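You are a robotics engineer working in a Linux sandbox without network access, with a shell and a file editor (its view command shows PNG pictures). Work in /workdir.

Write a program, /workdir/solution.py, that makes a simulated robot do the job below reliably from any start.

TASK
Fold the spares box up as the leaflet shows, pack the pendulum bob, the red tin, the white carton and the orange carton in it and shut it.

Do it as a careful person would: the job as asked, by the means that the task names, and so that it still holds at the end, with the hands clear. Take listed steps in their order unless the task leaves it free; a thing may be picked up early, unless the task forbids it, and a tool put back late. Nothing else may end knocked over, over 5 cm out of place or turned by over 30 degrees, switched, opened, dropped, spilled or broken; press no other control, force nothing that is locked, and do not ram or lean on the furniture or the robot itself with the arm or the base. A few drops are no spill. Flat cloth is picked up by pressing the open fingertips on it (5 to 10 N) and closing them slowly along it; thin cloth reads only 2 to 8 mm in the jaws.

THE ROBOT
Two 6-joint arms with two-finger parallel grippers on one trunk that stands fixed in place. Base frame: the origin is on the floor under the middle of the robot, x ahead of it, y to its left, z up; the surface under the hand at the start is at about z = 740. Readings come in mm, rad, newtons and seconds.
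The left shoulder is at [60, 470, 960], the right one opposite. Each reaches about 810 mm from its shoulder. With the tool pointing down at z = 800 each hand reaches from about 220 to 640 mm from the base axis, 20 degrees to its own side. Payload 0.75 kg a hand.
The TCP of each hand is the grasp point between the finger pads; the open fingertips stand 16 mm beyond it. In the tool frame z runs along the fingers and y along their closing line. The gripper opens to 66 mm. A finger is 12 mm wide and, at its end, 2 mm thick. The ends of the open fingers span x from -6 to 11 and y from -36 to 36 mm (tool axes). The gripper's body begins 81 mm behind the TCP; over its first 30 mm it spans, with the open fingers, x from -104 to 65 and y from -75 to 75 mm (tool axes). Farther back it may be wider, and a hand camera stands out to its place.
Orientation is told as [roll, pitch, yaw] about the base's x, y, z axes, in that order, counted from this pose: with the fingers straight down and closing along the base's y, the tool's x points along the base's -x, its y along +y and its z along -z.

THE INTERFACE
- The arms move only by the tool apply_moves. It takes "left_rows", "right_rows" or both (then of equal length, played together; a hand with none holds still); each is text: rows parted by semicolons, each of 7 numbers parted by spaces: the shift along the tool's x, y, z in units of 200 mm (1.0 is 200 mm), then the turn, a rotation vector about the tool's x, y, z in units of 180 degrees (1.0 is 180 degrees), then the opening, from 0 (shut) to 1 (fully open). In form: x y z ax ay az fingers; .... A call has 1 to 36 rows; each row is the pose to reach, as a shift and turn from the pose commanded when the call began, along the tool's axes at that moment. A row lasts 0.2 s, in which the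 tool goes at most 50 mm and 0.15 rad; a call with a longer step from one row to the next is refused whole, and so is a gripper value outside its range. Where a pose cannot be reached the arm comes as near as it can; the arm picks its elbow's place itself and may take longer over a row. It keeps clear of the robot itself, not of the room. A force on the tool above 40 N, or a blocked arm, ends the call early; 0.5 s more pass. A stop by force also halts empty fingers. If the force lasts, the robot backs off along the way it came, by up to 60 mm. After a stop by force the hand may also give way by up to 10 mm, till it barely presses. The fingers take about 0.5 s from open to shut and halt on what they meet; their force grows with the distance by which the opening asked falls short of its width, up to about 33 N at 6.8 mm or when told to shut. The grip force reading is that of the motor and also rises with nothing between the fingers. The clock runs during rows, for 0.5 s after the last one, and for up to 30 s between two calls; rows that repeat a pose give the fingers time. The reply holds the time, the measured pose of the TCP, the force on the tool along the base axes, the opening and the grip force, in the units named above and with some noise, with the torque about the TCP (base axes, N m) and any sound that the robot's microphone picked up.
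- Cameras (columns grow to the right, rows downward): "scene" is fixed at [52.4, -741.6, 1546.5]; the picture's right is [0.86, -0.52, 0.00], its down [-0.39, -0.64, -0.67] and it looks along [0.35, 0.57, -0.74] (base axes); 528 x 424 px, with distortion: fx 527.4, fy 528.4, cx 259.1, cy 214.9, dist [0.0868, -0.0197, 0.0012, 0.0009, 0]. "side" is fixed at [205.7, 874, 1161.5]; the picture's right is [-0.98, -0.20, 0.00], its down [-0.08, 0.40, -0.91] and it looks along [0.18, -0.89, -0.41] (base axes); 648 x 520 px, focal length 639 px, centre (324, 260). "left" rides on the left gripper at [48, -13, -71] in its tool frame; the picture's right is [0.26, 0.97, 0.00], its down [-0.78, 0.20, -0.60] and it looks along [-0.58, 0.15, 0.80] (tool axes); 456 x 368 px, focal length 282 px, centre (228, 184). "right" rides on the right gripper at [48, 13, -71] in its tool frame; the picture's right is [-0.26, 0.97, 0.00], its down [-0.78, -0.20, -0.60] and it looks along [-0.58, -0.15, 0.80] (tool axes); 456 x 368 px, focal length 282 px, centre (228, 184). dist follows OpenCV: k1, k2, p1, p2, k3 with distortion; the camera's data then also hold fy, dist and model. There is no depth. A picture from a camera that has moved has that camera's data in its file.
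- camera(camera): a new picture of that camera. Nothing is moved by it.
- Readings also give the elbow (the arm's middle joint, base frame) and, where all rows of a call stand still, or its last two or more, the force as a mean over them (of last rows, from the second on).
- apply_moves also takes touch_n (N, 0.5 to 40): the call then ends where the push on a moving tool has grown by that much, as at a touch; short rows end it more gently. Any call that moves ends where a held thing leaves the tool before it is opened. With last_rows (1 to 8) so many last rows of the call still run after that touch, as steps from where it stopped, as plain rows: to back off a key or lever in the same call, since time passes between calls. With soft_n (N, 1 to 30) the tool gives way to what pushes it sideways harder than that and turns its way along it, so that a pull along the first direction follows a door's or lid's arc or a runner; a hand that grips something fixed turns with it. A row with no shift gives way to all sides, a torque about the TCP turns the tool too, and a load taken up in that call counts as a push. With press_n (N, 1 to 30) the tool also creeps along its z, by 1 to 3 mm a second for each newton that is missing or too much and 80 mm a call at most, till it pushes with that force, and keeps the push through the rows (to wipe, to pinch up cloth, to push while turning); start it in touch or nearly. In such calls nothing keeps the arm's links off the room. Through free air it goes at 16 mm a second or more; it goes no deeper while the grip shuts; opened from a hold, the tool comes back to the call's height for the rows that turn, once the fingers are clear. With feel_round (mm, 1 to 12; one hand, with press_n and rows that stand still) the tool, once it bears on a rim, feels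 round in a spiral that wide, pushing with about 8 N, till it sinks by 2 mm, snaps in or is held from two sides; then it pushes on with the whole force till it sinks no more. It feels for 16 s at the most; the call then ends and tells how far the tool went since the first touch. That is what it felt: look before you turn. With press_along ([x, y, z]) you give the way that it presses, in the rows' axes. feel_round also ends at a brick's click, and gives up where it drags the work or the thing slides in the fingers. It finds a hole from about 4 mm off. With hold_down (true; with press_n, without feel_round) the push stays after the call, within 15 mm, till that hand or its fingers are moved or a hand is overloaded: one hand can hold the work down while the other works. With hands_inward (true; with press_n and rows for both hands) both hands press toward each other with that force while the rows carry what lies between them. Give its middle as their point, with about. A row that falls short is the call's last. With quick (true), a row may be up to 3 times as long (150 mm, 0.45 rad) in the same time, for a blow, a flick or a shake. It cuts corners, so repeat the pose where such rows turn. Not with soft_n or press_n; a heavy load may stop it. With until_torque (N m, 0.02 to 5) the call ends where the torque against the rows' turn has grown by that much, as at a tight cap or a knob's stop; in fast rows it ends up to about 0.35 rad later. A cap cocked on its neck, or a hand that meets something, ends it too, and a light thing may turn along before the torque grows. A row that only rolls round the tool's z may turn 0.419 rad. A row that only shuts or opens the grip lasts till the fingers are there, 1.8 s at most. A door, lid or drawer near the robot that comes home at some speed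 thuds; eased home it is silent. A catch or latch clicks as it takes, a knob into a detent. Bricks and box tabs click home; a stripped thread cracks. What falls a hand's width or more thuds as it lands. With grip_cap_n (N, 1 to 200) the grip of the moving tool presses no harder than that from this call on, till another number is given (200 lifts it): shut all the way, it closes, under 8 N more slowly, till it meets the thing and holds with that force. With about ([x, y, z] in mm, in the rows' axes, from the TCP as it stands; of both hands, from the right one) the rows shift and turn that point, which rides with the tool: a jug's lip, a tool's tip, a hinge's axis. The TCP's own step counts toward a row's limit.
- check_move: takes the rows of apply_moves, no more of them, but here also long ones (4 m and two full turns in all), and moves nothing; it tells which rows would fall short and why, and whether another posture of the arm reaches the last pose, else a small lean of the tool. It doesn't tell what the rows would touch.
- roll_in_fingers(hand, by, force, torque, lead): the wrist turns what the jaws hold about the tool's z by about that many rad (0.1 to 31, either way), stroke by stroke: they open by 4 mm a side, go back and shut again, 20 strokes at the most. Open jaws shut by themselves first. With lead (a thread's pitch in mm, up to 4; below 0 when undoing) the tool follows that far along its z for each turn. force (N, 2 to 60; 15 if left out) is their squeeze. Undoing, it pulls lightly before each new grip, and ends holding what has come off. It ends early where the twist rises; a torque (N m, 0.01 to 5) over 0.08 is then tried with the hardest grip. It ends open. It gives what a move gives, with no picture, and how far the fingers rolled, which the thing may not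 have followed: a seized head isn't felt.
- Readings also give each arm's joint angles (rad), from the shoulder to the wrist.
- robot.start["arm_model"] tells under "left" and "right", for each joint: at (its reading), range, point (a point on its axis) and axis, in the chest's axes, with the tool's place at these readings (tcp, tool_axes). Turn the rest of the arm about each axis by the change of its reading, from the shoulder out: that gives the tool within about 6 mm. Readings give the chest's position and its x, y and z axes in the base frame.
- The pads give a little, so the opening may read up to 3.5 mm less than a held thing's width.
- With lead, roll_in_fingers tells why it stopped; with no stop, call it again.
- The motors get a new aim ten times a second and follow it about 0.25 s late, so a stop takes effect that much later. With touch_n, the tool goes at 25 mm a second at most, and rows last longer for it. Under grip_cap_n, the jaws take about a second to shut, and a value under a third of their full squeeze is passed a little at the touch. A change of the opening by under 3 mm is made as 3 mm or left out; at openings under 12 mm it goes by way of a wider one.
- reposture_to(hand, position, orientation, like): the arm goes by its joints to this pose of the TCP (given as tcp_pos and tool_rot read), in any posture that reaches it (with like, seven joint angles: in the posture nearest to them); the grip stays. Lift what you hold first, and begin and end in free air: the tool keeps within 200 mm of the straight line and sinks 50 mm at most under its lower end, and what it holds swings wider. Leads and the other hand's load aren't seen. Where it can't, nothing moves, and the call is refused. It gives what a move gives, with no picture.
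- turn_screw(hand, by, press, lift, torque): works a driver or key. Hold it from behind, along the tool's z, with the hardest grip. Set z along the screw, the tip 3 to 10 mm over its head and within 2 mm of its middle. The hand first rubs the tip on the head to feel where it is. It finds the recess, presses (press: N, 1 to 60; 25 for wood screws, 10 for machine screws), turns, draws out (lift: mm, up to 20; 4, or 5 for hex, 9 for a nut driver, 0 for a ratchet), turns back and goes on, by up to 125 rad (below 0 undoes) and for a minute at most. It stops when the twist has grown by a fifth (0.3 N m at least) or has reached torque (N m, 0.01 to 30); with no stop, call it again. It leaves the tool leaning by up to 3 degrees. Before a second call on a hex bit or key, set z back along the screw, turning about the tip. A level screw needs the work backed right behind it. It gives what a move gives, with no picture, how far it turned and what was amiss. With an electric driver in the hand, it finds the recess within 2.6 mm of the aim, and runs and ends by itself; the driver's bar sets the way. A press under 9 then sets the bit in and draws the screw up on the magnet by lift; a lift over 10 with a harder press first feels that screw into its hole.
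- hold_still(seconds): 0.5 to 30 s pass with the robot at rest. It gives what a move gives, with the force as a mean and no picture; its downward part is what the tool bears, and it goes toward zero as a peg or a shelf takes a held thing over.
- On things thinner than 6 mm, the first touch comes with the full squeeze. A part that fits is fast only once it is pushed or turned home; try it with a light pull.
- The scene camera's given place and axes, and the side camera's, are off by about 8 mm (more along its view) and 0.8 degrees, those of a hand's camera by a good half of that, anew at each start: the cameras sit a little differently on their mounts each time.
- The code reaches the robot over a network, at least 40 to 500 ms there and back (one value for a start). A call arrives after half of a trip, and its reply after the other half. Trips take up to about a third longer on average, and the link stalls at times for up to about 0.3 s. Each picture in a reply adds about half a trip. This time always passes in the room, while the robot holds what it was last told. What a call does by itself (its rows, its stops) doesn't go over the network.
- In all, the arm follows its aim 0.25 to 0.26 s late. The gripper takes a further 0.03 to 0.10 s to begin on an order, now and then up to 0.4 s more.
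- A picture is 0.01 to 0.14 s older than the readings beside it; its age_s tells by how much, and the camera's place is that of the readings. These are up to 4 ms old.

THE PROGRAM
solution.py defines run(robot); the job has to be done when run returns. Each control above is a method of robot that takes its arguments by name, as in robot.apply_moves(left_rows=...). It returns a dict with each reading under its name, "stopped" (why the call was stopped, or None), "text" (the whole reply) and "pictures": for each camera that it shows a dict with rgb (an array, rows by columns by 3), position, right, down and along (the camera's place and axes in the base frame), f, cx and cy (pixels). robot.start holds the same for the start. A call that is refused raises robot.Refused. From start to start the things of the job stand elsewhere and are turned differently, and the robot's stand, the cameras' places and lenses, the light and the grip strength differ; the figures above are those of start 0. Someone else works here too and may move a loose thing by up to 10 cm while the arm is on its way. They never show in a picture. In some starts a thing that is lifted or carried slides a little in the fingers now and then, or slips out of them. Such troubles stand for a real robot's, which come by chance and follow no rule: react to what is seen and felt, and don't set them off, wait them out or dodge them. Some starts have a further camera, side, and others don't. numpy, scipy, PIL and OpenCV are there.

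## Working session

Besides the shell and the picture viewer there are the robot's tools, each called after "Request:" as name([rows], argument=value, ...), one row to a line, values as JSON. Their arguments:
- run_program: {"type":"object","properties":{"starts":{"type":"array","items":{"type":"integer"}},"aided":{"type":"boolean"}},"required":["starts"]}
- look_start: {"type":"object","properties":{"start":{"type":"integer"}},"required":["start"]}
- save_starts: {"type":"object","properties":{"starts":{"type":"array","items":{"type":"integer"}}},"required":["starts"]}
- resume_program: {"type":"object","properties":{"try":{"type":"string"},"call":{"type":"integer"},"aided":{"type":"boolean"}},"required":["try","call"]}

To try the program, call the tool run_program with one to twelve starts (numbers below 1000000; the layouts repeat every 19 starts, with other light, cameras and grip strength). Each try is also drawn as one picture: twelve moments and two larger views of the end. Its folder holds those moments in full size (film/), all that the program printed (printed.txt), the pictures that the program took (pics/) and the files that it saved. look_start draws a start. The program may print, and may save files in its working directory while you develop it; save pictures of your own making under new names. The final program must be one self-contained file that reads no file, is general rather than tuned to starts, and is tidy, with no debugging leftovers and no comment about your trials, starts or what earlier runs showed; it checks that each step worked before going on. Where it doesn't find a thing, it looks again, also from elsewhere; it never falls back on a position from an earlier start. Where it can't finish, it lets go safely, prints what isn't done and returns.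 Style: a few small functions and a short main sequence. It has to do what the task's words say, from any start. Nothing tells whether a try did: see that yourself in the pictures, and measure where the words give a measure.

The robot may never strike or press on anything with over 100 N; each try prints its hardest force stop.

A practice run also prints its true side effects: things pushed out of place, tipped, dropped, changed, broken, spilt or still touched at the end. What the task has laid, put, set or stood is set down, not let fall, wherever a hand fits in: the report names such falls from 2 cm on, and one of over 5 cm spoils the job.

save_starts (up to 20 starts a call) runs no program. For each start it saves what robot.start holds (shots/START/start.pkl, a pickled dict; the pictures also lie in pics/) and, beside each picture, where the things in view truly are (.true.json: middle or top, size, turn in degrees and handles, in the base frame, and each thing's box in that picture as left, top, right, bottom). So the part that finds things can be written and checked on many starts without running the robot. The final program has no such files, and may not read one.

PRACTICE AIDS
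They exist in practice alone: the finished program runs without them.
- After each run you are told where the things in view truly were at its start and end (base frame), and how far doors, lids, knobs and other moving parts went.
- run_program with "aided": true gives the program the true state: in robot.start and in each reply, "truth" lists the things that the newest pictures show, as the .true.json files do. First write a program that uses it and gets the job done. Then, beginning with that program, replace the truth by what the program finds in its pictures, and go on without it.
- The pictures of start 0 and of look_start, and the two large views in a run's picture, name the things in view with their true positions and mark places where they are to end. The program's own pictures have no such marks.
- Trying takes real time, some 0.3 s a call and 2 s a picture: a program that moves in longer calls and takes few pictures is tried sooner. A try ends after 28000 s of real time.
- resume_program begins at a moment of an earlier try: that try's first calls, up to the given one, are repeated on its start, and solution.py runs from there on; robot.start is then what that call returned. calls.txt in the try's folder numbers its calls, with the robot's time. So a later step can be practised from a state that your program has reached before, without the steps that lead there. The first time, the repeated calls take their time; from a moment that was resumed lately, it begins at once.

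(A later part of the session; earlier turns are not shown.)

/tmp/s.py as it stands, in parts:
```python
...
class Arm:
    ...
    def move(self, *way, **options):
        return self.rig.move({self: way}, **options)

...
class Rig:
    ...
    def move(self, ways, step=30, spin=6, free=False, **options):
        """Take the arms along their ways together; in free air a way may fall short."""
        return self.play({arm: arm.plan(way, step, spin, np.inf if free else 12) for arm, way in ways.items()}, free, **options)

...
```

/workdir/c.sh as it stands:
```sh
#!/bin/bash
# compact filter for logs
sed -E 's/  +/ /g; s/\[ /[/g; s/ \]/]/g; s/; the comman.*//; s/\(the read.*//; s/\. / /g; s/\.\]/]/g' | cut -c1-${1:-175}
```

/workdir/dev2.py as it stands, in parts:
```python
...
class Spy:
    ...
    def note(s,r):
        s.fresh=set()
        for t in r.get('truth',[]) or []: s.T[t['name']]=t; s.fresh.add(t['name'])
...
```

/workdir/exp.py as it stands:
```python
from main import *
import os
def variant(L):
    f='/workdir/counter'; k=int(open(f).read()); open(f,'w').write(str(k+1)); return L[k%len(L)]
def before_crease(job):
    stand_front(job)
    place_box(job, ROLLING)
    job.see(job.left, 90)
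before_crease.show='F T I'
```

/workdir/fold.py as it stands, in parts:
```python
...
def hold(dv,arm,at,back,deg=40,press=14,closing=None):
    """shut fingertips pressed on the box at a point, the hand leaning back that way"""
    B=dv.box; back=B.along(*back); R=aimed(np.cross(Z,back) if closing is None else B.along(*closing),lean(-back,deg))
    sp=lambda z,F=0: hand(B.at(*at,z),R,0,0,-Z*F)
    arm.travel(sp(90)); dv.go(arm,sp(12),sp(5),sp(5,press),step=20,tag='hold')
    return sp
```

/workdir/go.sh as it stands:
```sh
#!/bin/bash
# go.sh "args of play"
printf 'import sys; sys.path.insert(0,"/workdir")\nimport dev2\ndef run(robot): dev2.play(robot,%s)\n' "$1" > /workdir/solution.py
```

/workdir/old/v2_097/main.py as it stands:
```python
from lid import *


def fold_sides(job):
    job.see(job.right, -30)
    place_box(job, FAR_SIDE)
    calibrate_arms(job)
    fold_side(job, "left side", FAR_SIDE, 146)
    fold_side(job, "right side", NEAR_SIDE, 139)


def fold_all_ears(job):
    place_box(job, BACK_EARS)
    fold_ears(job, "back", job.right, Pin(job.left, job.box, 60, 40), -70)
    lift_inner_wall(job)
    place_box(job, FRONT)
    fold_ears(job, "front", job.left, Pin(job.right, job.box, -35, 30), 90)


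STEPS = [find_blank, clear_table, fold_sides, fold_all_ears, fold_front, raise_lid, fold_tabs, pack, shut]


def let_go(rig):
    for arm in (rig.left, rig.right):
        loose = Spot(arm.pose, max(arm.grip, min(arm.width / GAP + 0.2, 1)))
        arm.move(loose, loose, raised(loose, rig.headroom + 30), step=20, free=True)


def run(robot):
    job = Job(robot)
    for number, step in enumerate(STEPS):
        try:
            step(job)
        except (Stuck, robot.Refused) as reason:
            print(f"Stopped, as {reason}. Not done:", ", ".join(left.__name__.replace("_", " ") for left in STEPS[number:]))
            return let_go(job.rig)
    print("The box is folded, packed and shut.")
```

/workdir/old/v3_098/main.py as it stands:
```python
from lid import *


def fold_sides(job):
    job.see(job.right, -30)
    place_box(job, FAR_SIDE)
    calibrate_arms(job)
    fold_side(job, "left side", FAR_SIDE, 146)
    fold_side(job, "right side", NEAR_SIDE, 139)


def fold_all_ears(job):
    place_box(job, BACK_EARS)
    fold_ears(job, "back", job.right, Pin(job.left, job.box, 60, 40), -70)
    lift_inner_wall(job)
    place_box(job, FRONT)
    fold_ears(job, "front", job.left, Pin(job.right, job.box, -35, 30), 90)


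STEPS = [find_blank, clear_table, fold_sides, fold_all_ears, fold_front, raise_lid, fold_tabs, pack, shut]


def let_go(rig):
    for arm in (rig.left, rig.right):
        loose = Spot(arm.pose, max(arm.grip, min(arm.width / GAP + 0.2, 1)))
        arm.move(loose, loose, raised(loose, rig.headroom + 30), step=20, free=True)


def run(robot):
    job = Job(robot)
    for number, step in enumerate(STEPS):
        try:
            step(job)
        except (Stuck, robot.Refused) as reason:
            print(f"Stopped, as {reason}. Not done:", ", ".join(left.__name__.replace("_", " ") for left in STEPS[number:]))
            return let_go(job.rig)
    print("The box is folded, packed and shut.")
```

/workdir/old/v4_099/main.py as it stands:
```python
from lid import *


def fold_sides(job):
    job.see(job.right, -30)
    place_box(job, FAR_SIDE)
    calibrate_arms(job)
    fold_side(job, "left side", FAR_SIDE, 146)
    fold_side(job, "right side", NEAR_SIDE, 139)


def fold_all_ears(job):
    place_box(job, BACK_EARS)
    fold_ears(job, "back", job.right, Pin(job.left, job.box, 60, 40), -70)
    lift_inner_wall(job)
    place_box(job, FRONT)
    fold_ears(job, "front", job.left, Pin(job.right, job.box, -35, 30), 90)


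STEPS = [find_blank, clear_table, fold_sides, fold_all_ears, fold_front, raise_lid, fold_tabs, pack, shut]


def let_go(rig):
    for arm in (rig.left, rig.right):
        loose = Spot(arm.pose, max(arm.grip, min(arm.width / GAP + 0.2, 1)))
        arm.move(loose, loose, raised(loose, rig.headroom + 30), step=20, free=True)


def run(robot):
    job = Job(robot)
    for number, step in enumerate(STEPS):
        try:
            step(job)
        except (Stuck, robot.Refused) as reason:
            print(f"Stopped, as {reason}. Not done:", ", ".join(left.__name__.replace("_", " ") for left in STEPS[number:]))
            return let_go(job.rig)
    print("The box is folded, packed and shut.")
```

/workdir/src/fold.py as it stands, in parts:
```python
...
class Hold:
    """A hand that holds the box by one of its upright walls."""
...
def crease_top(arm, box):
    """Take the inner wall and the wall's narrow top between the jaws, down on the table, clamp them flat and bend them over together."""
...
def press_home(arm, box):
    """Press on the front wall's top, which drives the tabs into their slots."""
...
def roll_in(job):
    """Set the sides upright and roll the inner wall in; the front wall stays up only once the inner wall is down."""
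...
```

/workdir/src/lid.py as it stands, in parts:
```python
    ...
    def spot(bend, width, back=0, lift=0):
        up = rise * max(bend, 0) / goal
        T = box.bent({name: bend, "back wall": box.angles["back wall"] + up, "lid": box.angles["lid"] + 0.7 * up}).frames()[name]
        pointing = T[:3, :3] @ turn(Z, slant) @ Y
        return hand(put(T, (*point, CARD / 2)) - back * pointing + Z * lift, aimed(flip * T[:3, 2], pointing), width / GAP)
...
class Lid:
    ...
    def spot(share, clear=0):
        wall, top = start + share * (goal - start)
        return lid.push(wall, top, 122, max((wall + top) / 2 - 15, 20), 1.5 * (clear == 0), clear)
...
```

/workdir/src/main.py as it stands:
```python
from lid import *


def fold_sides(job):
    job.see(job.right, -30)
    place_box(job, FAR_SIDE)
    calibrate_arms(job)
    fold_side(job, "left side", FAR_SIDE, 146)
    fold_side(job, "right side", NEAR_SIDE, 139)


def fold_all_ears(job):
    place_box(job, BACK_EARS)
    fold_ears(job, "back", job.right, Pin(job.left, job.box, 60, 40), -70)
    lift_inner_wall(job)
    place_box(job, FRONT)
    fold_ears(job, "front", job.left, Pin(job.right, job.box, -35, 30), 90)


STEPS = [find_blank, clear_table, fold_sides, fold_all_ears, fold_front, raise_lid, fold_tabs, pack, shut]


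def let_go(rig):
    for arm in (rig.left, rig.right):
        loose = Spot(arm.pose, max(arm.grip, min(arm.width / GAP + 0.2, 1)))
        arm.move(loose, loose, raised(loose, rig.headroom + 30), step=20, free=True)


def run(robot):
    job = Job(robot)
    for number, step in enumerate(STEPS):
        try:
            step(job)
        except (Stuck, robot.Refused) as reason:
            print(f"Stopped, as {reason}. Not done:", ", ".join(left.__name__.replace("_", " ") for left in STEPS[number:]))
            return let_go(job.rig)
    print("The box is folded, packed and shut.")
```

```bash
cd /workdir && cat >> exp.py <<'E'
def crease(job):
    print(crease_top(job.left, job.box))
    job.see(job.left, 90, {"front wall": (6, 13, 20), "wall top": (56, 64, 68), "inner wall": (8, 13, 18)})
crease.show='F T I'
def roll(job):
    job.rig.heard = ""
    roll_in(job)
roll.show='F T I LS RS LF RF'
def latch(job):
    for _ in range(2):
        press_home(job.left, job.box)
        if "click" in job.rig.heard:
            break
        with Hold(job.left, job.box, "front wall", 20) as hold:
            job.left.move(*[hold.spot(press=18)] * 4)
            note("again", job.left)
latch.show='F T I'
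E
./go.sh "steps=['find_blank','clear_table','fold_sides','fold_all_ears','before_crease','crease','roll','latch'],verbose=('crease','latch','low','squeeze','wiped','release'),pics=True"
```

```text
(no output)
```

Request:
run_program(starts=[197,199], aided=true)

```text
start 197: the program ran to its end; ended at 1137 s after 524 calls; force stops 0; side effects: none; picture: runs/102_start197/film.png
truly, at the start (base frame, mm): spares box middle [303.0, -229.0, 741.0], turned 157.0 degrees; pendulum bob middle [244.0, 44.0, 749.0], turned -139.0 degrees; spares box inside top [302.0, -230.0, 743.0], turned 157.0 degrees; red tin middle [601.0, 103.0, 749.0], turned -89.0 degrees; white carton middle [240.0, 268.0, 749.0], turned 116.0 degrees; orange carton middle [409.0, 41.0, 750.0], turned -79.0 degrees; pendulum spider middle [402.0, 330.0, 765.0], turned -92.0 degrees; spares box front wall middle [347.0, -126.0, 741.0], turned to -0.0 degrees (shut 90.0, open 0.0); spares box wall top middle [357.0, -101.0, 741.0], turned to -0.0 degrees (shut 90.0, open 0.0); spares box inner wall middle [368.0, -75.0, 741.0], turned to -0.0 degrees (shut 90.0, open 0.0); spares box right front ear middle [245.0, -82.0, 741.0], turned to -0.0 degrees (shut 90.0, open 0.0); spares box left front ear middle [449.0, -169.0, 741.0], turned to -0.0 degrees (shut 90.0, open 0.0); spares box right side middle [201.0, -185.0, 741.0], turned to 0.0 degrees (shut 90.0, open 0.0); spares box left side middle [405.0, -272.0, 741.0], turned to -0.0 degrees (shut 90.0, open 0.0); spares box back wall middle [259.0, -331.0, 741.0], turned to -0.0 degrees (shut 90.0, open 0.0); gilt bezel ring middle [570.0, 395.0, 748.0], turned -90.0 degrees
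truly, at the end (base frame, mm): spares box middle [371.0, -23.0, 742.0], turned 178.0 degrees; pendulum bob middle [315.0, 328.0, 749.0], turned -102.0 degrees; spares box inside top [371.0, -25.0, 743.0], turned 178.0 degrees; red tin middle [410.0, 469.0, 749.0], turned -81.0 degrees; white carton middle [240.0, 268.0, 749.0], turned 116.0 degrees; orange carton middle [313.0, 427.0, 750.0], turned -36.0 degrees; spares box wall top middle [374.0, 60.0, 791.0], turned to 88.9 degrees (shut 90.0, open 0.0); spares box inner wall middle [374.0, 56.0, 766.0], turned to 90.3 degrees (shut 90.0, open 0.0); spares box front wall middle [374.0, 64.0, 766.0], turned to 89.4 degrees (shut 90.0, open 0.0); spares box right front ear middle [317.0, 62.0, 766.0], turned to 89.6 degrees (shut 90.0, open 0.0); spares box left front ear middle [432.0, 58.0, 766.0], turned to 89.6 degrees (shut 90.0, open 0.0); spares box right side middle [284.0, -20.0, 766.0], turned to 89.2 degrees (shut 90.0, open 0.0); spares box left side middle [458.0, -27.0, 766.0], turned to 89.2 degrees (shut 90.0, open 0.0); spares box right back ear middle [307.0, -110.0, 766.0], turned to 76.8 degrees (shut 90.0, open 0.0); spares box left back ear middle [427.0, -115.0, 766.0], turned to 77.0 degrees (shut 90.0, open 0.0); spares box back wall middle [366.0, -134.0, 742.0], turned to -0.1 degrees (shut 90.0, open 0.0)
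truly, parts that move: spares box front wall turns from 90 (shut) to 0 (open) degrees: -0 at the start, -0.4 to 89.9 on the way, 89.4 at the end; spares box wall top turns from 90 (shut) to 0 (open) degrees: -0 at the start, -0.1 to 106.6 on the way, 88.9 at the end; spares box inner wall turns from 90 (shut) to 0 (open) degrees: -0 at the start, -0 to 107.8 on the way, 90.3 at the end; spares box right front ear turns from 90 (shut) to 0 (open) degrees: -0 at the start, -6.6 to 151.3 on the way, 89.6 at the end; spares box left front ear turns from 90 (shut) to 0 (open) degrees: -0 at the start, -8.4 to 156.1 on the way, 89.6 at the end; spares box right side turns from 90 (shut) to 0 (open) degrees: 0 at the start, 0 to 137.8 on the way, 89.2 at the end; spares box left side turns from 90 (shut) to 0 (open) degrees: -0 at the start, -0 to 138.6 on the way, 89.2 at the end; spares box back wall turns from 90 (shut) to 0 (open) degrees: -0 at the start, -0.2 to 0.2 on the way, -0.1 at the end
True

start 199: the program ran to its end; ended at 1266 s after 528 calls; force stops 0; side effects: none; picture: runs/102_start199/film.png
truly, at the start (base frame, mm): spares box middle [470.0, -302.0, 741.0], turned 166.0 degrees; pendulum bob middle [610.0, -37.0, 749.0], turned 49.0 degrees; spares box inside top [470.0, -304.0, 743.0], turned 166.0 degrees; red tin middle [394.0, -54.0, 749.0], turned -34.0 degrees; white carton middle [310.0, 267.0, 749.0], turned 104.0 degrees; orange carton middle [503.0, 56.0, 750.0], turned 85.0 degrees; spares box right front ear middle [389.0, -167.0, 741.0], turned to -0.0 degrees (shut 90.0, open 0.0); spares box right side middle [362.0, -276.0, 741.0], turned to 0.0 degrees (shut 90.0, open 0.0); spares box front wall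 middle [496.0, -194.0, 741.0], turned to -0.0 degrees (shut 90.0, open 0.0); spares box wall top middle [503.0, -167.0, 741.0], turned to -0.0 degrees (shut 90.0, open 0.0); spares box inner wall middle [509.0, -140.0, 741.0], turned to 0.0 degrees (shut 90.0, open 0.0); spares box right back ear middle [336.0, -384.0, 741.0], turned to 0.0 degrees (shut 90.0, open 0.0); spares box back wall middle [444.0, -410.0, 741.0], turned to -0.0 degrees (shut 90.0, open 0.0); pendulum spider middle [502.0, 230.0, 765.0], turned -92.0 degrees; spares box left front ear middle [605.0, -219.0, 741.0], turned to -0.0 degrees (shut 90.0, open 0.0); spares box left side middle [578.0, -328.0, 741.0], turned to 0.0 degrees (shut 90.0, open 0.0)
truly, at the end (base frame, mm): spares box middle [367.0, -56.0, 742.0], turned 178.0 degrees; pendulum bob middle [336.0, 510.0, 749.0], turned 130.0 degrees; spares box inside top [367.0, -57.0, 743.0], turned 178.0 degrees; red tin middle [397.0, 271.0, 749.0], turned -8.0 degrees; white carton middle [310.0, 267.0, 749.0], turned 104.0 degrees; orange carton middle [341.0, 392.0, 750.0], turned 112.0 degrees; yellow carton middle [360.0, -735.0, 750.0], turned -10.0 degrees; spares box lid flap middle [354.0, -374.0, 742.0], turned to 0.0 degrees (shut 90.0, open 0.0); pendulum spider middle [502.0, 230.0, 765.0], turned -92.0 degrees; hour two tile middle [560.0, 470.0, 745.0], turned -95.0 degrees; green carton middle [500.0, -740.0, 749.0], turned 7.0 degrees; spares box inner wall middle [372.0, 73.0, 780.0], turned to 70.7 degrees (shut 90.0, open 0.0); spares box right lid wing middle [257.0, -272.0, 742.0], turned to 0.0 degrees (shut 90.0, open 0.0); spares box lid middle [358.0, -273.0, 741.0], turned to 0.2 degrees (shut 90.0,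 open 0.0); spares box wall top middle [373.0, 81.0, 755.0], turned to 31.3 degrees (shut 90.0, open 0.0); hour nine tile middle [645.0, 470.0, 745.0], turned -76.0 degrees
truly, parts that move: spares box right front ear turns from 90 (shut) to 0 (open) degrees: -0 at the start, -7.9 to 152.4 on the way, 78.3 at the end; spares box right side turns from 90 (shut) to 0 (open) degrees: 0 at the start, 0 to 138.4 on the way, 82.5 at the end; spares box front wall turns from 90 (shut) to 0 (open) degrees: -0 at the start, -0.7 to 91 on the way, 13.6 at the end; spares box wall top turns from 90 (shut) to 0 (open) degrees: -0 at the start, -0.1 to 56 on the way, 31.3 at the end; spares box inner wall turns from 90 (shut) to 0 (open) degrees: 0 at the start, 0 to 119.3 on the way, 70.7 at the end; spares box right back ear turns from 90 (shut) to 0 (open) degrees: 0 at the start, -7.9 to 152.2 on the way, 77.9 at the end; spares box back wall turns from 90 (shut) to 0 (open) degrees: -0 at the start, -0.2 to 0.6 on the way, -0.2 at the end; spares box left front ear turns from 90 (shut) to 0 (open) degrees: -0 at the start, -12.8 to 157.2 on the way, 83.6 at the end
False
```

```bash
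cd /workdir; for d in runs/101*; do echo "## $d"; sed -n '/== fold_all_ears done/,$p' $d/log.txt | ./c.sh 170; done
```

```text
## runs/101*sed: can't read runs/101*/log.txt: No such file or directory
```

```bash
cd /workdir; ls; ls runs | tail -8; for d in runs/102*; do echo "#### $d"; sed -n '/== fold_all_ears done/,$p' $d/log.txt | ./c.sh 170; done
```

```text
__pycache__
boxfit.py
build.py
c.sh
cal3.py
cal4.py
cal5.py
cal_fit.pkl
calan.py
calan2.py
colstat.py
dev.py
dev2.py
e1.py
ed.py
errs.pkl
exp.py
fold.py
fran.py
go.sh
itemstat.py
kan.py
last.sh
layouts.py
logs.sh
mont.py
off.py
offv.py
old
pics
rect1.py
rectall.py
reg.pkl
reg.py
reg2.pkl
reg2.py
runs
shots
solo.py
solution.py
src
start0
strip.py
t1.py
t10.py
t11.py
t12.py
t13.py
t14.py
t15.py
t16.py
t17.py
t18.py
t19.py
t2.py
t20.py
t21.py
t22.py
t23.py
t24.py
t25.py
t26.py
t27.py
t28.py
t3.py
t4.py
t5.py
t6.py
t7.py
t8.py
t9.py
t_cal.py
t_search.py
t_things.py
tips.py
v
viz.py
100_start199
100_start200
100_start201
100_start202
100_start207
100_start208
102_start197
102_start199
#### runs/102_start197
== fold_all_ears done at call 408, 870 s, real 519 s cpu 43
415 see [-0.9 -0.1 0.4] n417 m0.4% box 371 -102 -3 | I~13(+4)
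428 see [-0.6 0.1 0.5] n423 m0.5% box 371 -101 -3 | F=42(+6) T=1 I=15(-10)
438 see [-0.2 -1.1 -0] n298 m0.0% box 373 -27 -3 | F~40(+6) T~1 I~15(-11)
443 see [-0.8 -0.8 0.1] n418 m0.1% box 373 -27 -3 | F=40(+6) T=1 I=15(-11)
== before_crease done at call 443, 959 s, real 567 s cpu 45
446 narrow [2.9 122.5 33.3] [2.9 114.1 38.2] [-5 5 4] g 8.1 0.2 box 373 -35 -3 | F=41 T=1 I=15
448 flat [-0.1 137.1 0.1] [-0.1 129.4 4.5] [-6 4 14] g 7.3 0.0 box 373 -34 -3 | F=3 T=22 I=28
450 clamp [-0.9 136.9 -0.3] [-0.9 131.6 2.6] [-2 -1 5] g 4.4 25.7 box 373 -32 -3 | F=1 T=29 I=29
452 bent [-1.4 133.5 4.7] [-1.4 129.7 2.3] [-11 12 14] g 2.9 22.1 box 373 -31 -3 | T=104 I=22
459 see [-0.6 -0.6 0.3] n582 m0.0% box 373 -36 -3 | F=13 T=62(+6) I=13(-4)
== crease done at call 459, 1006 s, real 598 s cpu 46
469 see [-0.6 -1.3 -0.5] n308 m0.1% box 371 -24 -2 | F~13 T~62(+5) I~13(-5) RS=82 LS=80 RF=77 LF=80
475 see [0.4 -0.6 -0.5] n532 m0.0% box 371 -24 -2 | F=13(-3) T=62(+8) I~13(-4) RS=82 LS=80 RF=77 LF=80
484 see [0.1 0.7 -0.4] n576 m0.1% box 370 -24 -2 | F=12 T=62(+8) I~13(-5) RS=82 LS=83 RF=77 LF=80
493 see [-0.2 0.5 -0.4] n567 m0.0% box 371 -24 -2 | F=12 T=62(+9) I~13(-6) RS=82 LS=83 RF=77 LF=80(+3)
!! 500 STOP row 5 (left hand): the held thing left the tool
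!! 504 STOP row 2 (left hand): the held thing left the tool
507 low [0.6 89.1 7.7] [0.5 59.7 7.8] [-1 1 6] g 27.8 1.2 box 371 -24 -2 | F=89 T=97 I=61 RS=90 LS=90 RF=90 LF=90
509 squeeze [0.2 87.3 8.8] [0.1 77.1 8.9] [8 -12 -1] g 8.6 17.2 box 371 -24 -2 | F=90 T=72 I=108 RS=88 LS=88 RF=90 LF=90
511 wiped [0.8 88 8.1] [0.8 77.8 8.2] [10 -15 0] g 8.6 17.6 box 371 -23 -2 | F=90 T=74 I=106 RS=88 LS=88 RF=90 LF=90
513 release [0.5 99.9 11.4] [0.8 59.8 11.5] [-8 10 3] g 38.5 0.0 box 371 -23 -2 | F=90 T=80 I=99 RS=89 LS=89 RF=90 LF=90
!! 514 heard: click, click
520 see [-0.8 0.1 -0.4] n587 m0.0% box 371 -24 -2 | F=90 T=80 I=99 RS=89 LS=89 RF=90(-5) LF=90(-4)
== roll done at call 520, 1128 s, real 672 s cpu 49
523 home [19.8 80.4 51.1] [-21.1 80.4 51.3] [-4 5 17] g 39.3 0.0 box 371 -24 -2 | F=90 T=89 I=90
== latch done at call 524, 1136 s, real 676 s cpu 49
ALL DONE
#### runs/102_start199
== fold_all_ears done at call 418, 989 s, real 575 s cpu 52
425 see [-0.8 -0.2 0.7] n322 m0.4% box 372 -98 -3 | I~12
438 see [-0.5 0 0.7] n381 m0.1% box 372 -99 -3 | F=43(+4) T=1 I=14(-6)
448 see [-0.5 -0.5 0.3] n258 m0.0% box 375 -23 -4 | F~42(+7) T~1 I~14(-6)
453 see [-2 0.1 0.6] n276 m0.1% box 375 -23 -4 | F=42(+6) T=1 I=14(-6)
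== before_crease done at call 453, 1084 s, real 624 s cpu 54
456 narrow [3 120.7 34.4] [3 113.4 38.7] [-8 5 4] g 6.9 0.3 box 375 -29 -4 | F=42 T=1 I=14
458 flat [2.4 137.3 0.8] [2.4 128.6 5.8] [-3 3 15] g 8.4 2.9 box 375 -29 -4 | F=4 T=14 I=34
460 clamp [2.3 137.7 0.8] [2.3 129.2 5.7] [0 -2 5] g 8.3 3.3 box 375 -29 -4 | F=4 T=14 I=34
462 bent [2.3 135.9 6.9] [2.3 130.4 3.3] [-13 14 16] g 5.0 24.9 box 375 -28 -4 | T=55 I=70
469 see [-1 0.1 0.9] n447 m0.0% box 374 -31 -4 | F=12(-10) T=31(+36) I=40(-30)
== crease done at call 469, 1135 s, real 654 s cpu 55
476 see [-1.4 0.7 0.9] n423 m0.0% box 374 -31 -4 | F=12(-10) T=31(+38) I~40(-29) RS=83 LS=83 RF=78 LF=84
485 see [-1 0.2 -0.2] n456 m0.0% box 374 -30 -3 | F=12(-10) T=31(+38) I~40(-29) RS=83 LS=84 RF=78 LF=84
494 see [-0.8 0.4 -0.2] n451 m0.0% box 374 -30 -3 | F=12(-11) T=31(+39) I~40(-30) RS=83 LS=84 RF=78 LF=84(+3)
!! 503 STOP row 2 (left hand): the held thing left the tool
506 low [0.3 89.3 6.4] [0.2 53.1 6.7] [2 -2 6] g 34.6 1.1 box 376 -30 -4 | F=88 T=49 I=94 RS=86 LS=86 RF=89 LF=89
508 squeeze [-7.1 92.5 3.8] [-7.4 62.1 4.3] [11 -20 -4] g 28.8 22.0 box 370 -25 -3 | F=89 T=31 I=117 RS=86 LS=86 RF=90 LF=90
510 wiped [-8.1 93 3.5] [-8.4 62.7 4] [3 -11 -10] g 28.7 22.3 box 369 -25 -3 | F=89 T=31 I=117 RS=86 LS=86 RF=90 LF=90
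512 release [-5.4 94.4 9.9] [-5.7 56 10] [-5 4 5] g 36.8 19.7 box 369 -25 -3 | F=86 T=28 I=105 RS=87 LS=87 RF=89 LF=89
519 see [-1.8 4.1 0.2] n566 m0.1% box 370 -26 -3 | F=51 T=28(+23) I=68(-27) RS=83 LS=84 RF=81(-3) LF=84(+3)
== roll done at call 519, 1238 s, real 722 s cpu 58
522 home [20.5 78 51.8] [-20.2 77.7 51.7] [7 -7 19] g 39.1 0.1 box 370 -26 -3 | F=49 T=35 I=88
526 hold [2.2 92.3 17.3] [1.7 66.1 17.4] [-2 3 13] g 24.6 25.0 box 368 -54 -3 t1 | T=34 I=119
STUCK in latch 528 the front wall could not be gripped
```

```bash
cd /workdir; cat src/fold.py
```

```text
from carry import *

LIFTS = {"inner wall": (0, 142.3, 47.2), "left side": (86.5, -30, 49.5), "right side": (-86.5, -30, 49.5)}
WALLS = {"front wall": ((0, 83, 12), X, 8.5), "left side": ((87.5, -20, 22), Y, 3), "right side": ((-87.5, -20, 22), Y, 3)}
WIDEST = GAP + 1.6
SKEW = -3
FAR_SIDE, NEAR_SIDE, BACK_EARS, FRONT, ROLLING, PACKING = (362, -170), (382, -170), (368, -172), (368, -100), (368, -22), (368, 45)


def slide(job, goal, place, opening):
    """Press two fingertips on a place of the box and slide it to a goal."""
    arm, box = job.right, job.box

    def spot(T, lift=0, push=np.zeros(3)):
        R = T[:3, :3] @ aimed(flip * Y, lean(X, slant))
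        return hand(put(T, (*place, CARD + 1 + lift)), R, opening / GAP, 0, push)
    for slant, flip in product((12, 24, 36), (1, -1)):
        if arm.strain(spot(box.T, 80), spot(box.T), spot(goal), spot(goal, 80)) < 2.5:
            break
    arm.travel(spot(box.T, 80))
    arm.move(spot(box.T, 10), spot(box.T), spot(box.T, 0, -13 * Z), step=20)
    on_box, aim, onward = put(inv(box.T), arm.tip()), box.T, goal
    for _ in range(3):
        short = (put(goal, on_box) - arm.tip()) * (1, 1, 0)
        if aim is not box.T:
            if np.linalg.norm(short) < 4:
                break
            onward = frame(short * min(1, 15 / np.linalg.norm(short))) @ aim
        pull = 5 * short / max(np.linalg.norm(short), 5)
        arm.move(*[spot(blend(aim, onward, t), 0, pull - 13 * Z) for t in np.linspace(0.1, 1, 10)], step=10, spin=3)
        aim = onward
    aim = frame((arm.tip() - put(goal, on_box)) * (1, 1, 0)) @ goal
    arm.move(spot(aim, 0, -13 * Z), spot(aim), spot(aim, 12), spot(aim, 80), step=20, free=True)
    job.know(Box(aim, box.angles))


class Hold:
    """A hand that holds the box by one of its upright walls."""

    def __init__(self, arm, box, wall, slant):
        self.arm, self.box, self.wall = arm, box, wall
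        self.point, along, self.thickness = WALLS[wall]
        self.R = min((aimed(flip * np.cross(Z, along), lean(along, slant)) for flip in (1, -1)),
                     key=lambda R: arm.strain(hand(box.at(*self.point), box.T[:3, :3] @ R, 0.5)))

    def __enter__(self):
        self.arm.travel(self.spot(0.55, 85), stay=True)
        self.arm.move(self.spot(0.55), self.spot(0.55), *[self.spot(0)] * 4, step=16)
        note("hold", self.arm)
        if not 0.25 < self.arm.width / self.thickness < 1.7:
            self.__exit__()
            raise Stuck(f"the {self.wall} could not be gripped")
        return self

    def __exit__(self, *_):
        self.arm.move(self.spot(0), *[self.spot(0.55)] * 3, self.spot(0.55, 85), step=20, free=True)
        self.arm.rest()

    def spot(self, grip=0, lift=0, tilt=0, press=0):
        """The hand's Spot, with the box tilted about its back edge."""
        T = frame(Z * (lift + tilt / 20)) @ self.box.T @ about(-86.5 * Y, turn(X, tilt))
        return hand(put(T, self.point), T[:3, :3] @ self.R, grip, 0, -Z * press)

    def drag(self, place, yaw=0):
        self.box = Box(frame((*place, TABLE), turn(Z, yaw)), self.box.angles)
        self.arm.move(self.spot(), self.spot(press=8), step=10, spin=3)
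        return self.box.T


def place_box(job, place):
    """Bring the box to a working place and square it: by a side once one is up; until then a big turn is tried by the far back ear."""
    walls = [name for name in ("right side", "left side") if job.box.angles[name] > 70]
    for attempt in range(7):
        askew = abs(SKEW - heading(job.box.along(1, 0, 0)))
        if np.linalg.norm(job.box.T[:2, 3] - place) < max(12, 4 * attempt) and (askew < 4 + attempt or attempt > 2 and not walls):
            return
        if walls:
            with Hold(job.right, job.box, walls[0], 10) as hold:
                job.know(Box(hold.drag(place, SKEW), job.box.angles))
        else:
            by_ear = askew > 8 and attempt < 2 and job.box.angles["left side"] < 3
            slide(job, frame((*place, TABLE), turn(Z, SKEW)), *(((111, -112), 42) if by_ear else ((0, -10), 60)))
        job.see(job.right, -30)
    raise Stuck("the box could not be brought into reach")


class Straddle:
    """A hand astride a crease: the heel finger pins the flat card inside it, the other one works the panel outside."""

    def __init__(self, arm, box, name):
        *place, self.length = LIFTS[name]
        out = np.cross(Z, PANELS[name].axis)
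        self.arm, self.name, self.out = arm, name, box.along(*out)
        self.H = box.T @ frame((*place, 0), np.column_stack([out, np.cross(Z, out), Z]))
        strains = {}
        for self.heel in (1, -1):
            strains[self.heel] = arm.strain(self.spot(10, -4, 60), self.spot(10, 25, 60))
        self.heel = min(strains, key=strains.get)

    def axes(self, tilt):
        return aimed(-self.heel * self.out, lean(self.out, tilt))

    def spot(self, inside, tilt, width, squeeze=0, height=CARD, press=0, pull=0):
        push = -Z * press * np.interp(tilt, (20, 45), (1, 0.7)) - self.out * pull
        spot = hand(put(self.H, (-inside, 0, height)), self.axes(tilt), max(width - 1.6, 0) / GAP, self.heel, push)
        return spot._replace(grip=max(spot.grip - squeeze / GAP, 0))

    def edge(self, inside, angle):
        """How far the panel's edge is from the heel, and at what tilt."""
        c, s = cos_sin(angle)
        x, z = inside + self.length * c + 1.5 * s, self.length * s - 1.5 * c - 1.5
        return np.hypot(x, z), np.arctan2(z, x) / DEG


def pinch_up(fingers, last, pin=None):
    """Pinch a flat panel between its edge and the heel, which creeps on to last mm inside the crease, and roll the hand over the heel."""
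    arm, length, spot = fingers.arm, fingers.length, fingers.spot
    first, press = min(WIDEST - length - 4, 16), 18
    wide, (pull, firm) = first + length + 4, (10, 14) if pin else (2, 11.5)

    def go(*way, **options):
        return pin.bear(arm, way, **options) if pin else arm.move(*way, **options)
    arm.travel(spot(first, -4, wide, height=75))
    arm.move(spot(first, -4, wide, height=12), spot(first, -4, wide), spot(first, -4, wide, press=14), step=14)
    go(*[spot(first + (last - first) * t, 1.5 * t - 4, wide + (length + last - wide) * t, 4 * t, press=press, pull=pull * t / 2) for t in np.linspace(0.2, 1, 5)])
    for angle in (0, 2, 6, 11, 17, 23, 29, 35, 40, 45):
        tighter = arm.read("grasp_force") < firm and arm.width + 1.6 > length + 1.5
        press = max(min(press, press + 30 - np.linalg.norm(arm.read("wrist_force"))), 12)
        width, tilt = fingers.edge(last, angle)
        calm = go(spot(last, max(tilt, -2.5), width, press=press, pull=pull)._replace(grip=arm.grip - tighter * 3.1 / GAP))
        if not calm or angle > 5 and arm.read("grasp_force") < 1.5:
            break
    note(f"rolled {angle} {press:.0f}", arm)
    free = spot(last + 4, tilt, WIDEST, height=9)
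    go(*[spot(last, tilt, arm.width + 1.6, height=height)._replace(grip=arm.grip) for height in (CARD, 6)], free, free, step=8)
    arm.move(free._replace(T=frame(Z * 55) @ free.T @ frame(-Z * 25)), free=True)


class Pin:
    """A hand that pins the base with its fingertips, leaning back out of the other one's way."""

    def __init__(self, arm, box, v, slant):
        back = box.along(0, 1 if arm.side == "left" else -1, 0)
        R = aimed(np.cross(Z, back), lean(-back, slant))
        self.arm, self.at = arm, box.at(0, v, CARD + 5 * np.sin(slant * DEG))
        self.R = max((R, R @ turn(Z, 180)), key=lambda axes: axes[2, 0])

    def __enter__(self):
        self.arm.travel(self.lifted(95), stay=True)
        self.arm.move(self.lifted(10), self.lifted(0), self.against(np.zeros(3)), step=20)
        return self

    def __exit__(self, *_):
        self.arm.move(self.lifted(0), self.lifted(15), self.lifted(110), step=20, free=True)
        self.arm.rest()

    def lifted(self, height):
        return hand(self.at + Z * height, self.R, 0.3)

    def against(self, force):
        """The Spot that takes most of a force which the other hand puts on the blank."""
        return hand(self.at, self.R, 0.3, 0, -0.7 * force * (1, 1, 0) - Z * 16)

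    def bear(self, arm, way, **options):
        """Let the other arm work along a way, and push back meanwhile."""
        return arm.rig.move({arm: way, self.arm: [self.against(spot.load[:3]) for spot in way]}, **options)


def sweep(fingers, pin, angle, goal):
    """Push a raised side far over with the outer finger and keep it there, so that it springs back upright."""
    arm, length = fingers.arm, fingers.length

    def spot(bend, clear=0, lift=0, push=1):
        c, s = cos_sin(bend)
        lever = np.interp(bend, (angle, 100), (length, length - 12))
        x, z = (length if bend < 90 else lever) * c + 1.5 * s, max(length * s - 13, 2) if bend < 90 else lever * s + 1.5 - 1.5 * c
        force = push * fingers.H[:3, :3] @ vec(-6.5 * (s if bend > 90 else 1), 0, 6.5 * min(c, 0))
        return hand(put(fingers.H, (x + clear, 0, z + lift)), fingers.axes(0), np.interp(bend, (30, 80), (0.95, 0.5)), -fingers.heel, force)
    arm.travel(spot(angle, 7, 80, 0))
    arm.move(spot(angle, 7, 0, 0), spot(angle, 0, 0, 0), step=14)
    pin.bear(arm, [spot(bend) for bend in np.linspace(angle, goal, 21)])
    note("swept", arm)
    arm.rig.robot.hold_still(seconds=30)
    pin.bear(arm, [spot(bend, push=0) for bend in np.linspace(goal, 60, 8)])
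    arm.move(spot(60, 5, 60, 0), free=True)


def fold_side(job, name, place, goal):
    """Pinch a side up until a finger gets behind it, and sweep it over."""
    ears = {name.replace("side", end): (-12, 0, 12) for end in ("front ear", "back ear")}
    for _ in range(3):
        place_box(job, place)
        with Pin(job.left, job.box, 60, 40) as pin:
            job.see(job.right, -60)
            for _ in range(4):
                if job.box.angles[name] < 15:
                    pinch_up(Straddle(job.right, job.box, name), 7, pin)
                    job.see(job.right, -60, {name: (0, 16, 36)})
            if job.box.angles[name] >= 15:
                sweep(Straddle(job.right, job.box, name), pin, job.box.angles[name], goal)
        job.see(job.right, -20, {name: (0, 84, 108), **ears})
        if job.box.angles[name] > 74:
            return
    raise Stuck(f"the {name} is not folded up")


def twist_ear(arm, pin, box, name):
    """Take an ear loosely between the fingers and twist it round, far enough for it to spring back square."""
    u, v = np.sign(PANELS[name].outline[0])
    hinge, start = box.at(88 * u, 83.3 * v, 24), box.angles[name]

    def spot(bend, width, lift=0):
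        c, s = cos_sin(bend)
        R = aimed(flip * box.along(u * c, v * s, 0), lean(arm.out_to(hinge), slant))
        return hand(hinge + box.along(-42 * u * s, 42 * v * c, lift), R, width / GAP)
    for slant, flip in product(range(0, 30, 5), (1, -1)):
        way = [spot(bend, 8) for bend in np.linspace(start, 160, 24)]
        if arm.reaches(spot(start, 48, 65), *way):
            break
    arm.travel(spot(start, 48, 65))
    arm.move(spot(start, 48), spot(start, 28), spot(start, 8), spot(start, 8), step=14)
    pin.bear(arm, way, spin=7.5)
    note("twisted", arm)
    pin.bear(arm, [spot(bend, 8) for bend in np.linspace(150, 82, 11)] + [spot(82, 24)] * 2, spin=7.5)
    arm.move(spot(82, 24, 65), free=True)


def fold_ears(job, end, arm, pin, v):
    """Fold both ears at one end of the box in."""
    with pin:
        job.see(arm, v)
        for name in (f"left {end} ear", f"right {end} ear"):
            for _ in range(3):
                if job.box.angles[name] < 55:
                    twist_ear(arm, pin, job.box, name)
                    job.see(arm, v, {name: (-10, 78, 78)})
            if job.box.angles[name] < 55:
                raise Stuck(f"the {name} is not folded in")


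def lift_inner_wall(job):
    for _ in range(6):
        if job.box.angles["inner wall"] + job.box.angles["wall top"] > 9:
            return
        place_box(job, BACK_EARS)
        pinch_up(Straddle(job.right, job.box, "inner wall"), 4)
        job.see(job.right, 60, {"inner wall": (0, 12, 32)})
    raise Stuck("the front could not be lifted")


def true_side(arm, pin, box, name):
    """Push a side that has sprung outward upright again with the shut fingers."""
    start, point = box.angles[name], (np.sign(PANELS[name].crease[0]) * 134, 45)
    out = arm.out_to(put(box.frames()[name], (*point, 0)))

    def spot(bend, clear=0, lift=0, push=0):
        T = box.bent({name: bend}).frames()[name]
        return hand(put(T, (*point, -8.5 - clear)) + R[:, 2] * 18 + Z * lift, R, 0, 0, T[:3, 2] * push)
    for slant, toward, yaw in product(range(0, 46, 9), (out, -X), (90, 120, 60, 150, 30, 180, 0)):
        R = aimed(turn(Z, yaw) @ out, lean(toward, slant))
        way = [spot(bend, push=1.5) for bend in np.linspace(start, 94, 5)]
        if arm.reaches(spot(start, 16, 60), spot(start, 16), *way[::2], spot(78, 0, 70)):
            break
    arm.travel(spot(start, 12, 60))
    arm.move(spot(start, 12), spot(start), step=20)
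    pin.bear(arm, way)
    note("trued", arm)
    pin.bear(arm, [spot(bend) for bend in np.linspace(94, 78, 5)])
    arm.move(spot(78, 2, 30), spot(78, 2, 70), free=True)


class Front:
    """A hand at the front wall, its fingers closing across it."""

    def __init__(self, arm, box, *trial):
        self.box, strains = box, {}
        for self.outer in (1, -1):
            strains[self.outer] = arm.strain(self.spot(*trial))
        self.outer = min(strains, key=strains.get)

    def spot(self, place, finger, width, slant, aside, push=(0, 0)):
        """The Spot with the outer (+1) or inner (-1) fingertip at a place, given as v and height."""
        v = self.box.along(0, 1, 0)
        R = aimed(self.outer * v, turn(v, -aside) @ lean(-v, slant))
        return hand(self.box.at(0, *place), R, max(width - 1.6, 0) / GAP, finger * self.outer, self.box.along(0, *push))


def scoop_front(arm, pin, box):
    """Scoop the front up by its raised edge and stand it up."""
    spot = Front(arm, box, (88, 85), 1, 36, 28, 15).spot

    def rising(bend, push=1):
        c, s = cos_sin(bend)
        push *= np.interp(bend, (15, 40, 90), (6, 4, 3))
        below = np.interp(bend, (5, 45), (8, 17))
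        return spot((86.5 + 102 * c - below * np.interp(bend, (60, 90), (0.5, -0.1)), max(102 * s - below, 1)), 1, 36, 28, bend / 6, (-push, 0))
    arm.travel(spot((195, 70), 1, 36, 28, 0))
    arm.move(spot((195, 10), 1, 36, 28, 0), spot((195, 1), 1, 36, 28, 0), spot((195, 1), 1, 36, 28, 0, (0, -1)), step=14)
    pin.bear(arm, [spot((185, 1), 1, 36, 28, 0, (-2, -1)), rising(5)], step=4)
    note("scoop", arm)
    pin.bear(arm, [rising(bend) for bend in (5, 5.5, 6, 7, 8, 9, 10.5, 12, *range(14, 97, 2))])
    note("up", arm)
    pin.bear(arm, [rising(bend, 0) for bend in range(90, 45, -8)])
    arm.move(spot((160, 125), 1, 36, 28, 8), free=True)


def crease_top(arm, box):
    """Take the inner wall and the wall's narrow top between the jaws, down on the table, clamp them flat and bend them over together."""
    front, start = Front(arm, box, (133, 3), -1, 5, 0, 0), box.angles["front wall"] - 2

    def sleeve(bend, width, back=0, press=0):
        return front.spot(vec(86.5, 1.5) + 49 * vec(*cos_sin(bend)) + back * vec(*cos_sin(60)), 0, width, 30, 0, (0, -press))

    def tilted(tilt, press=0):
        return front.spot((133.5, CARD), -1, 4.6, -tilt, 0, (0, -press))._replace(grip=0)
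    arm.travel(sleeve(start, 54, 70))
    arm.move(sleeve(start, 54), sleeve(start, 30), sleeve(start, 9, -1), step=14)
    note("narrow", arm)
    arm.move(*[sleeve(start * (1 - t), 9, -1, 9 * t * t) for t in np.linspace(0, 1, 10)])
    note("flat", arm)
    arm.move(*[tilted(-30, 9)] * 5)
    note("clamp", arm)
    arm.move(*[tilted(tilt, 11) for tilt in (-15, 0, 12, 24, 33)], spin=3)
    note("bent", arm)
    clamped = 1.2 < arm.width < 4.5 and arm.read("grasp_force") > 8
    arm.rig.robot.hold_still(seconds=20)
    arm.move(tilted(0), front.spot((123, 15), -1, 30, 0, 0), spin=4, free=True)
    arm.move(front.spot((121, 105), -1, 30, 0, 0), free=True)
    return clamped


def roll_front(arm, pin, box):
    """Stand the front wall up, roll the inner wall over the ears with the inner finger and squeeze it home."""
    front = Front(arm, box, (88, 85), 1, 36, 28, 8)

    def spot(place, finger, width, slant, push=(0, 0)):
        return front.spot(place, finger, width, slant, 8, push)

    def rolling(bend, ahead):
        c, s = cos_sin(bend)
        v, z = vec(80, 53) + 36 * vec(-s, c) + 1.5 * vec(c, s)
        slant = np.interp(bend, (90, 130), (34, 0))
        return spot((v, z - ahead), -1, (88 - v) / cos_sin(slant)[0], slant, (0, -6 * s))

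    def standing(bend, push=0, back=0, lift=0):
        c, s = cos_sin(bend)
        corner = vec(86.5 + back, 1.5 + lift) + 49 * vec(c, s) + 1.5 * vec(s, -c)
        return spot(np.maximum(corner - 10 * vec(*cos_sin(max(bend, 48))), 2), 1, 64, 42, (-push, 0))
    start = max(box.angles["front wall"] - 6, 8)
    arm.travel(standing(start, 0, 24, 90))
    arm.move(standing(start, 0, 24), standing(start, 0, 8), step=14)
    pin.bear(arm, [standing(bend, np.interp(bend, (start, start + 12, 86), (0, 6, 3))) for bend in np.linspace(start, 86, 26)])
    pin.bear(arm, [spot((54, 74), -1, 49, 42, (-2, 0)), spot((48, 62), -1, 53, 38, (-2, -1))], step=4)
    note("stood", arm)
    bend, ahead = 90, 0
    for _ in range(14):
        height = put(inv(box.T), arm.tip(-front.outer))[2]
        reached = 90 + np.arcsin(np.clip((54 - height) / 36, 0, 1)) / DEG
        if height < 24:
            break
        ahead = np.clip(ahead + (3 if reached < bend - 4 else -1), 0, 14)
        bend = reached + 12
        pin.bear(arm, [rolling(bend, ahead)], step=5, spin=3)
        note("roll", arm)
    wide = arm.width + 6
    pin.bear(arm, [spot((90, 16), 1, wide, 0), spot((90, 6), 1, wide, 0, (0, -2))], step=4)
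    note("low", arm)
    pin.bear(arm, [spot((88, 6), 1, width, 0) for width in (*np.linspace(wide, 0, 12), 0, 0, 0, 0)])
    note("squeeze", arm)
    arm.move(*[spot((88, 6), 1, 0, 0, (0, -press)) for press in (18, 18, 18, 0)])
    note("wiped", arm)
    arm.move(spot((84, 7), 0, 10, 0), *[spot((80, 10), 0, 40, 0)] * 2, step=3)
    note("release", arm)
    arm.move(spot((80, 110), 0, 60, 0), free=True)


def press_home(arm, box):
    """Press on the front wall's top, which drives the tabs into their slots."""
    def spot(lift, press=0):
        return hand(box.at(0, 82, 53 + lift), R, 0.6, 0, -Z * press)
    for slant, flip in product((0, 10, 20), (1, -1)):
        R = aimed(flip * box.along(1, 0, 0), lean(box.along(0, -1, 0), slant))
        if arm.strain(spot(50), spot(-15)) < 2:
            break
    arm.travel(spot(50))
    arm.move(spot(8), spot(0, 4), spot(-2, 12), spot(-2, 20), spot(-2, 20), step=10)
    note("home", arm)
    arm.move(spot(0), spot(50), free=True)


def stand_front(job):
    """Bend the front wall up from the base."""
    for _ in range(3):
        lift_inner_wall(job)
        place_box(job, FRONT)
        with Pin(job.right, job.box, -35, 30) as pin:
            job.see(job.left, 90)
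            scoop_front(job.left, pin, job.box)
        job.see(job.left, 90, {"front wall": (0, 42, 60), "inner wall": (0, 14, 34)})
        if job.box.angles["front wall"] > 25:
            return
    raise Stuck("the front wall could not be raised")


def bend_top(job):
    """Bend the front wall's narrow top over."""
    for _ in range(3):
        place_box(job, ROLLING)
        job.see(job.left, 90)
        if crease_top(job.left, job.box):
            return job.see(job.left, 90, {"front wall": (6, 13, 20), "wall top": (56, 64, 68), "inner wall": (8, 13, 18)})
        job.see(job.left, 90, {"front wall": (0, 20, 48), "wall top": (0, 30, 64), "inner wall": (0, 14, 34)})
    raise Stuck("the front wall's top could not be bent")


def roll_in(job):
    """Set the sides upright and roll the inner wall in; the front wall stays up only once the inner wall is down."""
    place_box(job, ROLLING)
    with Pin(job.right, job.box, -35, 30) as pin:
        job.see(job.left, 90)
        for name in ("left side", "right side"):
            if job.box.angles[name] < 83:
                true_side(job.left, pin, job.box, name)
                job.see(job.left, 90, {name: (70, 84, 94)})
        roll_front(job.left, pin, job.box)
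    job.see(job.left, 60, {"front wall": (10, 89, 90), "wall top": (50, 82, 82), "inner wall": (10, 98, 98)})
    return job.box.angles["front wall"] > 82


def fold_front(job):
    stand_front(job)
    bend_top(job)
    job.rig.heard = ""
    if not any(roll_in(job) for _ in range(5)):
        raise Stuck("the inner wall could not be rolled in")
    for _ in range(4):
        press_home(job.left, job.box)
        if "click" in job.rig.heard:
            break
        with Hold(job.left, job.box, "front wall", 20) as hold:
            job.left.move(*[hold.spot(press=18)] * 4)
            note("again", job.left)
    square = dict.fromkeys(["left side", "right side", "left front ear", "right front ear", "front wall"], 89.3)
    job.know(job.box.bent({**square, "wall top": 82, "inner wall": 97}))
```

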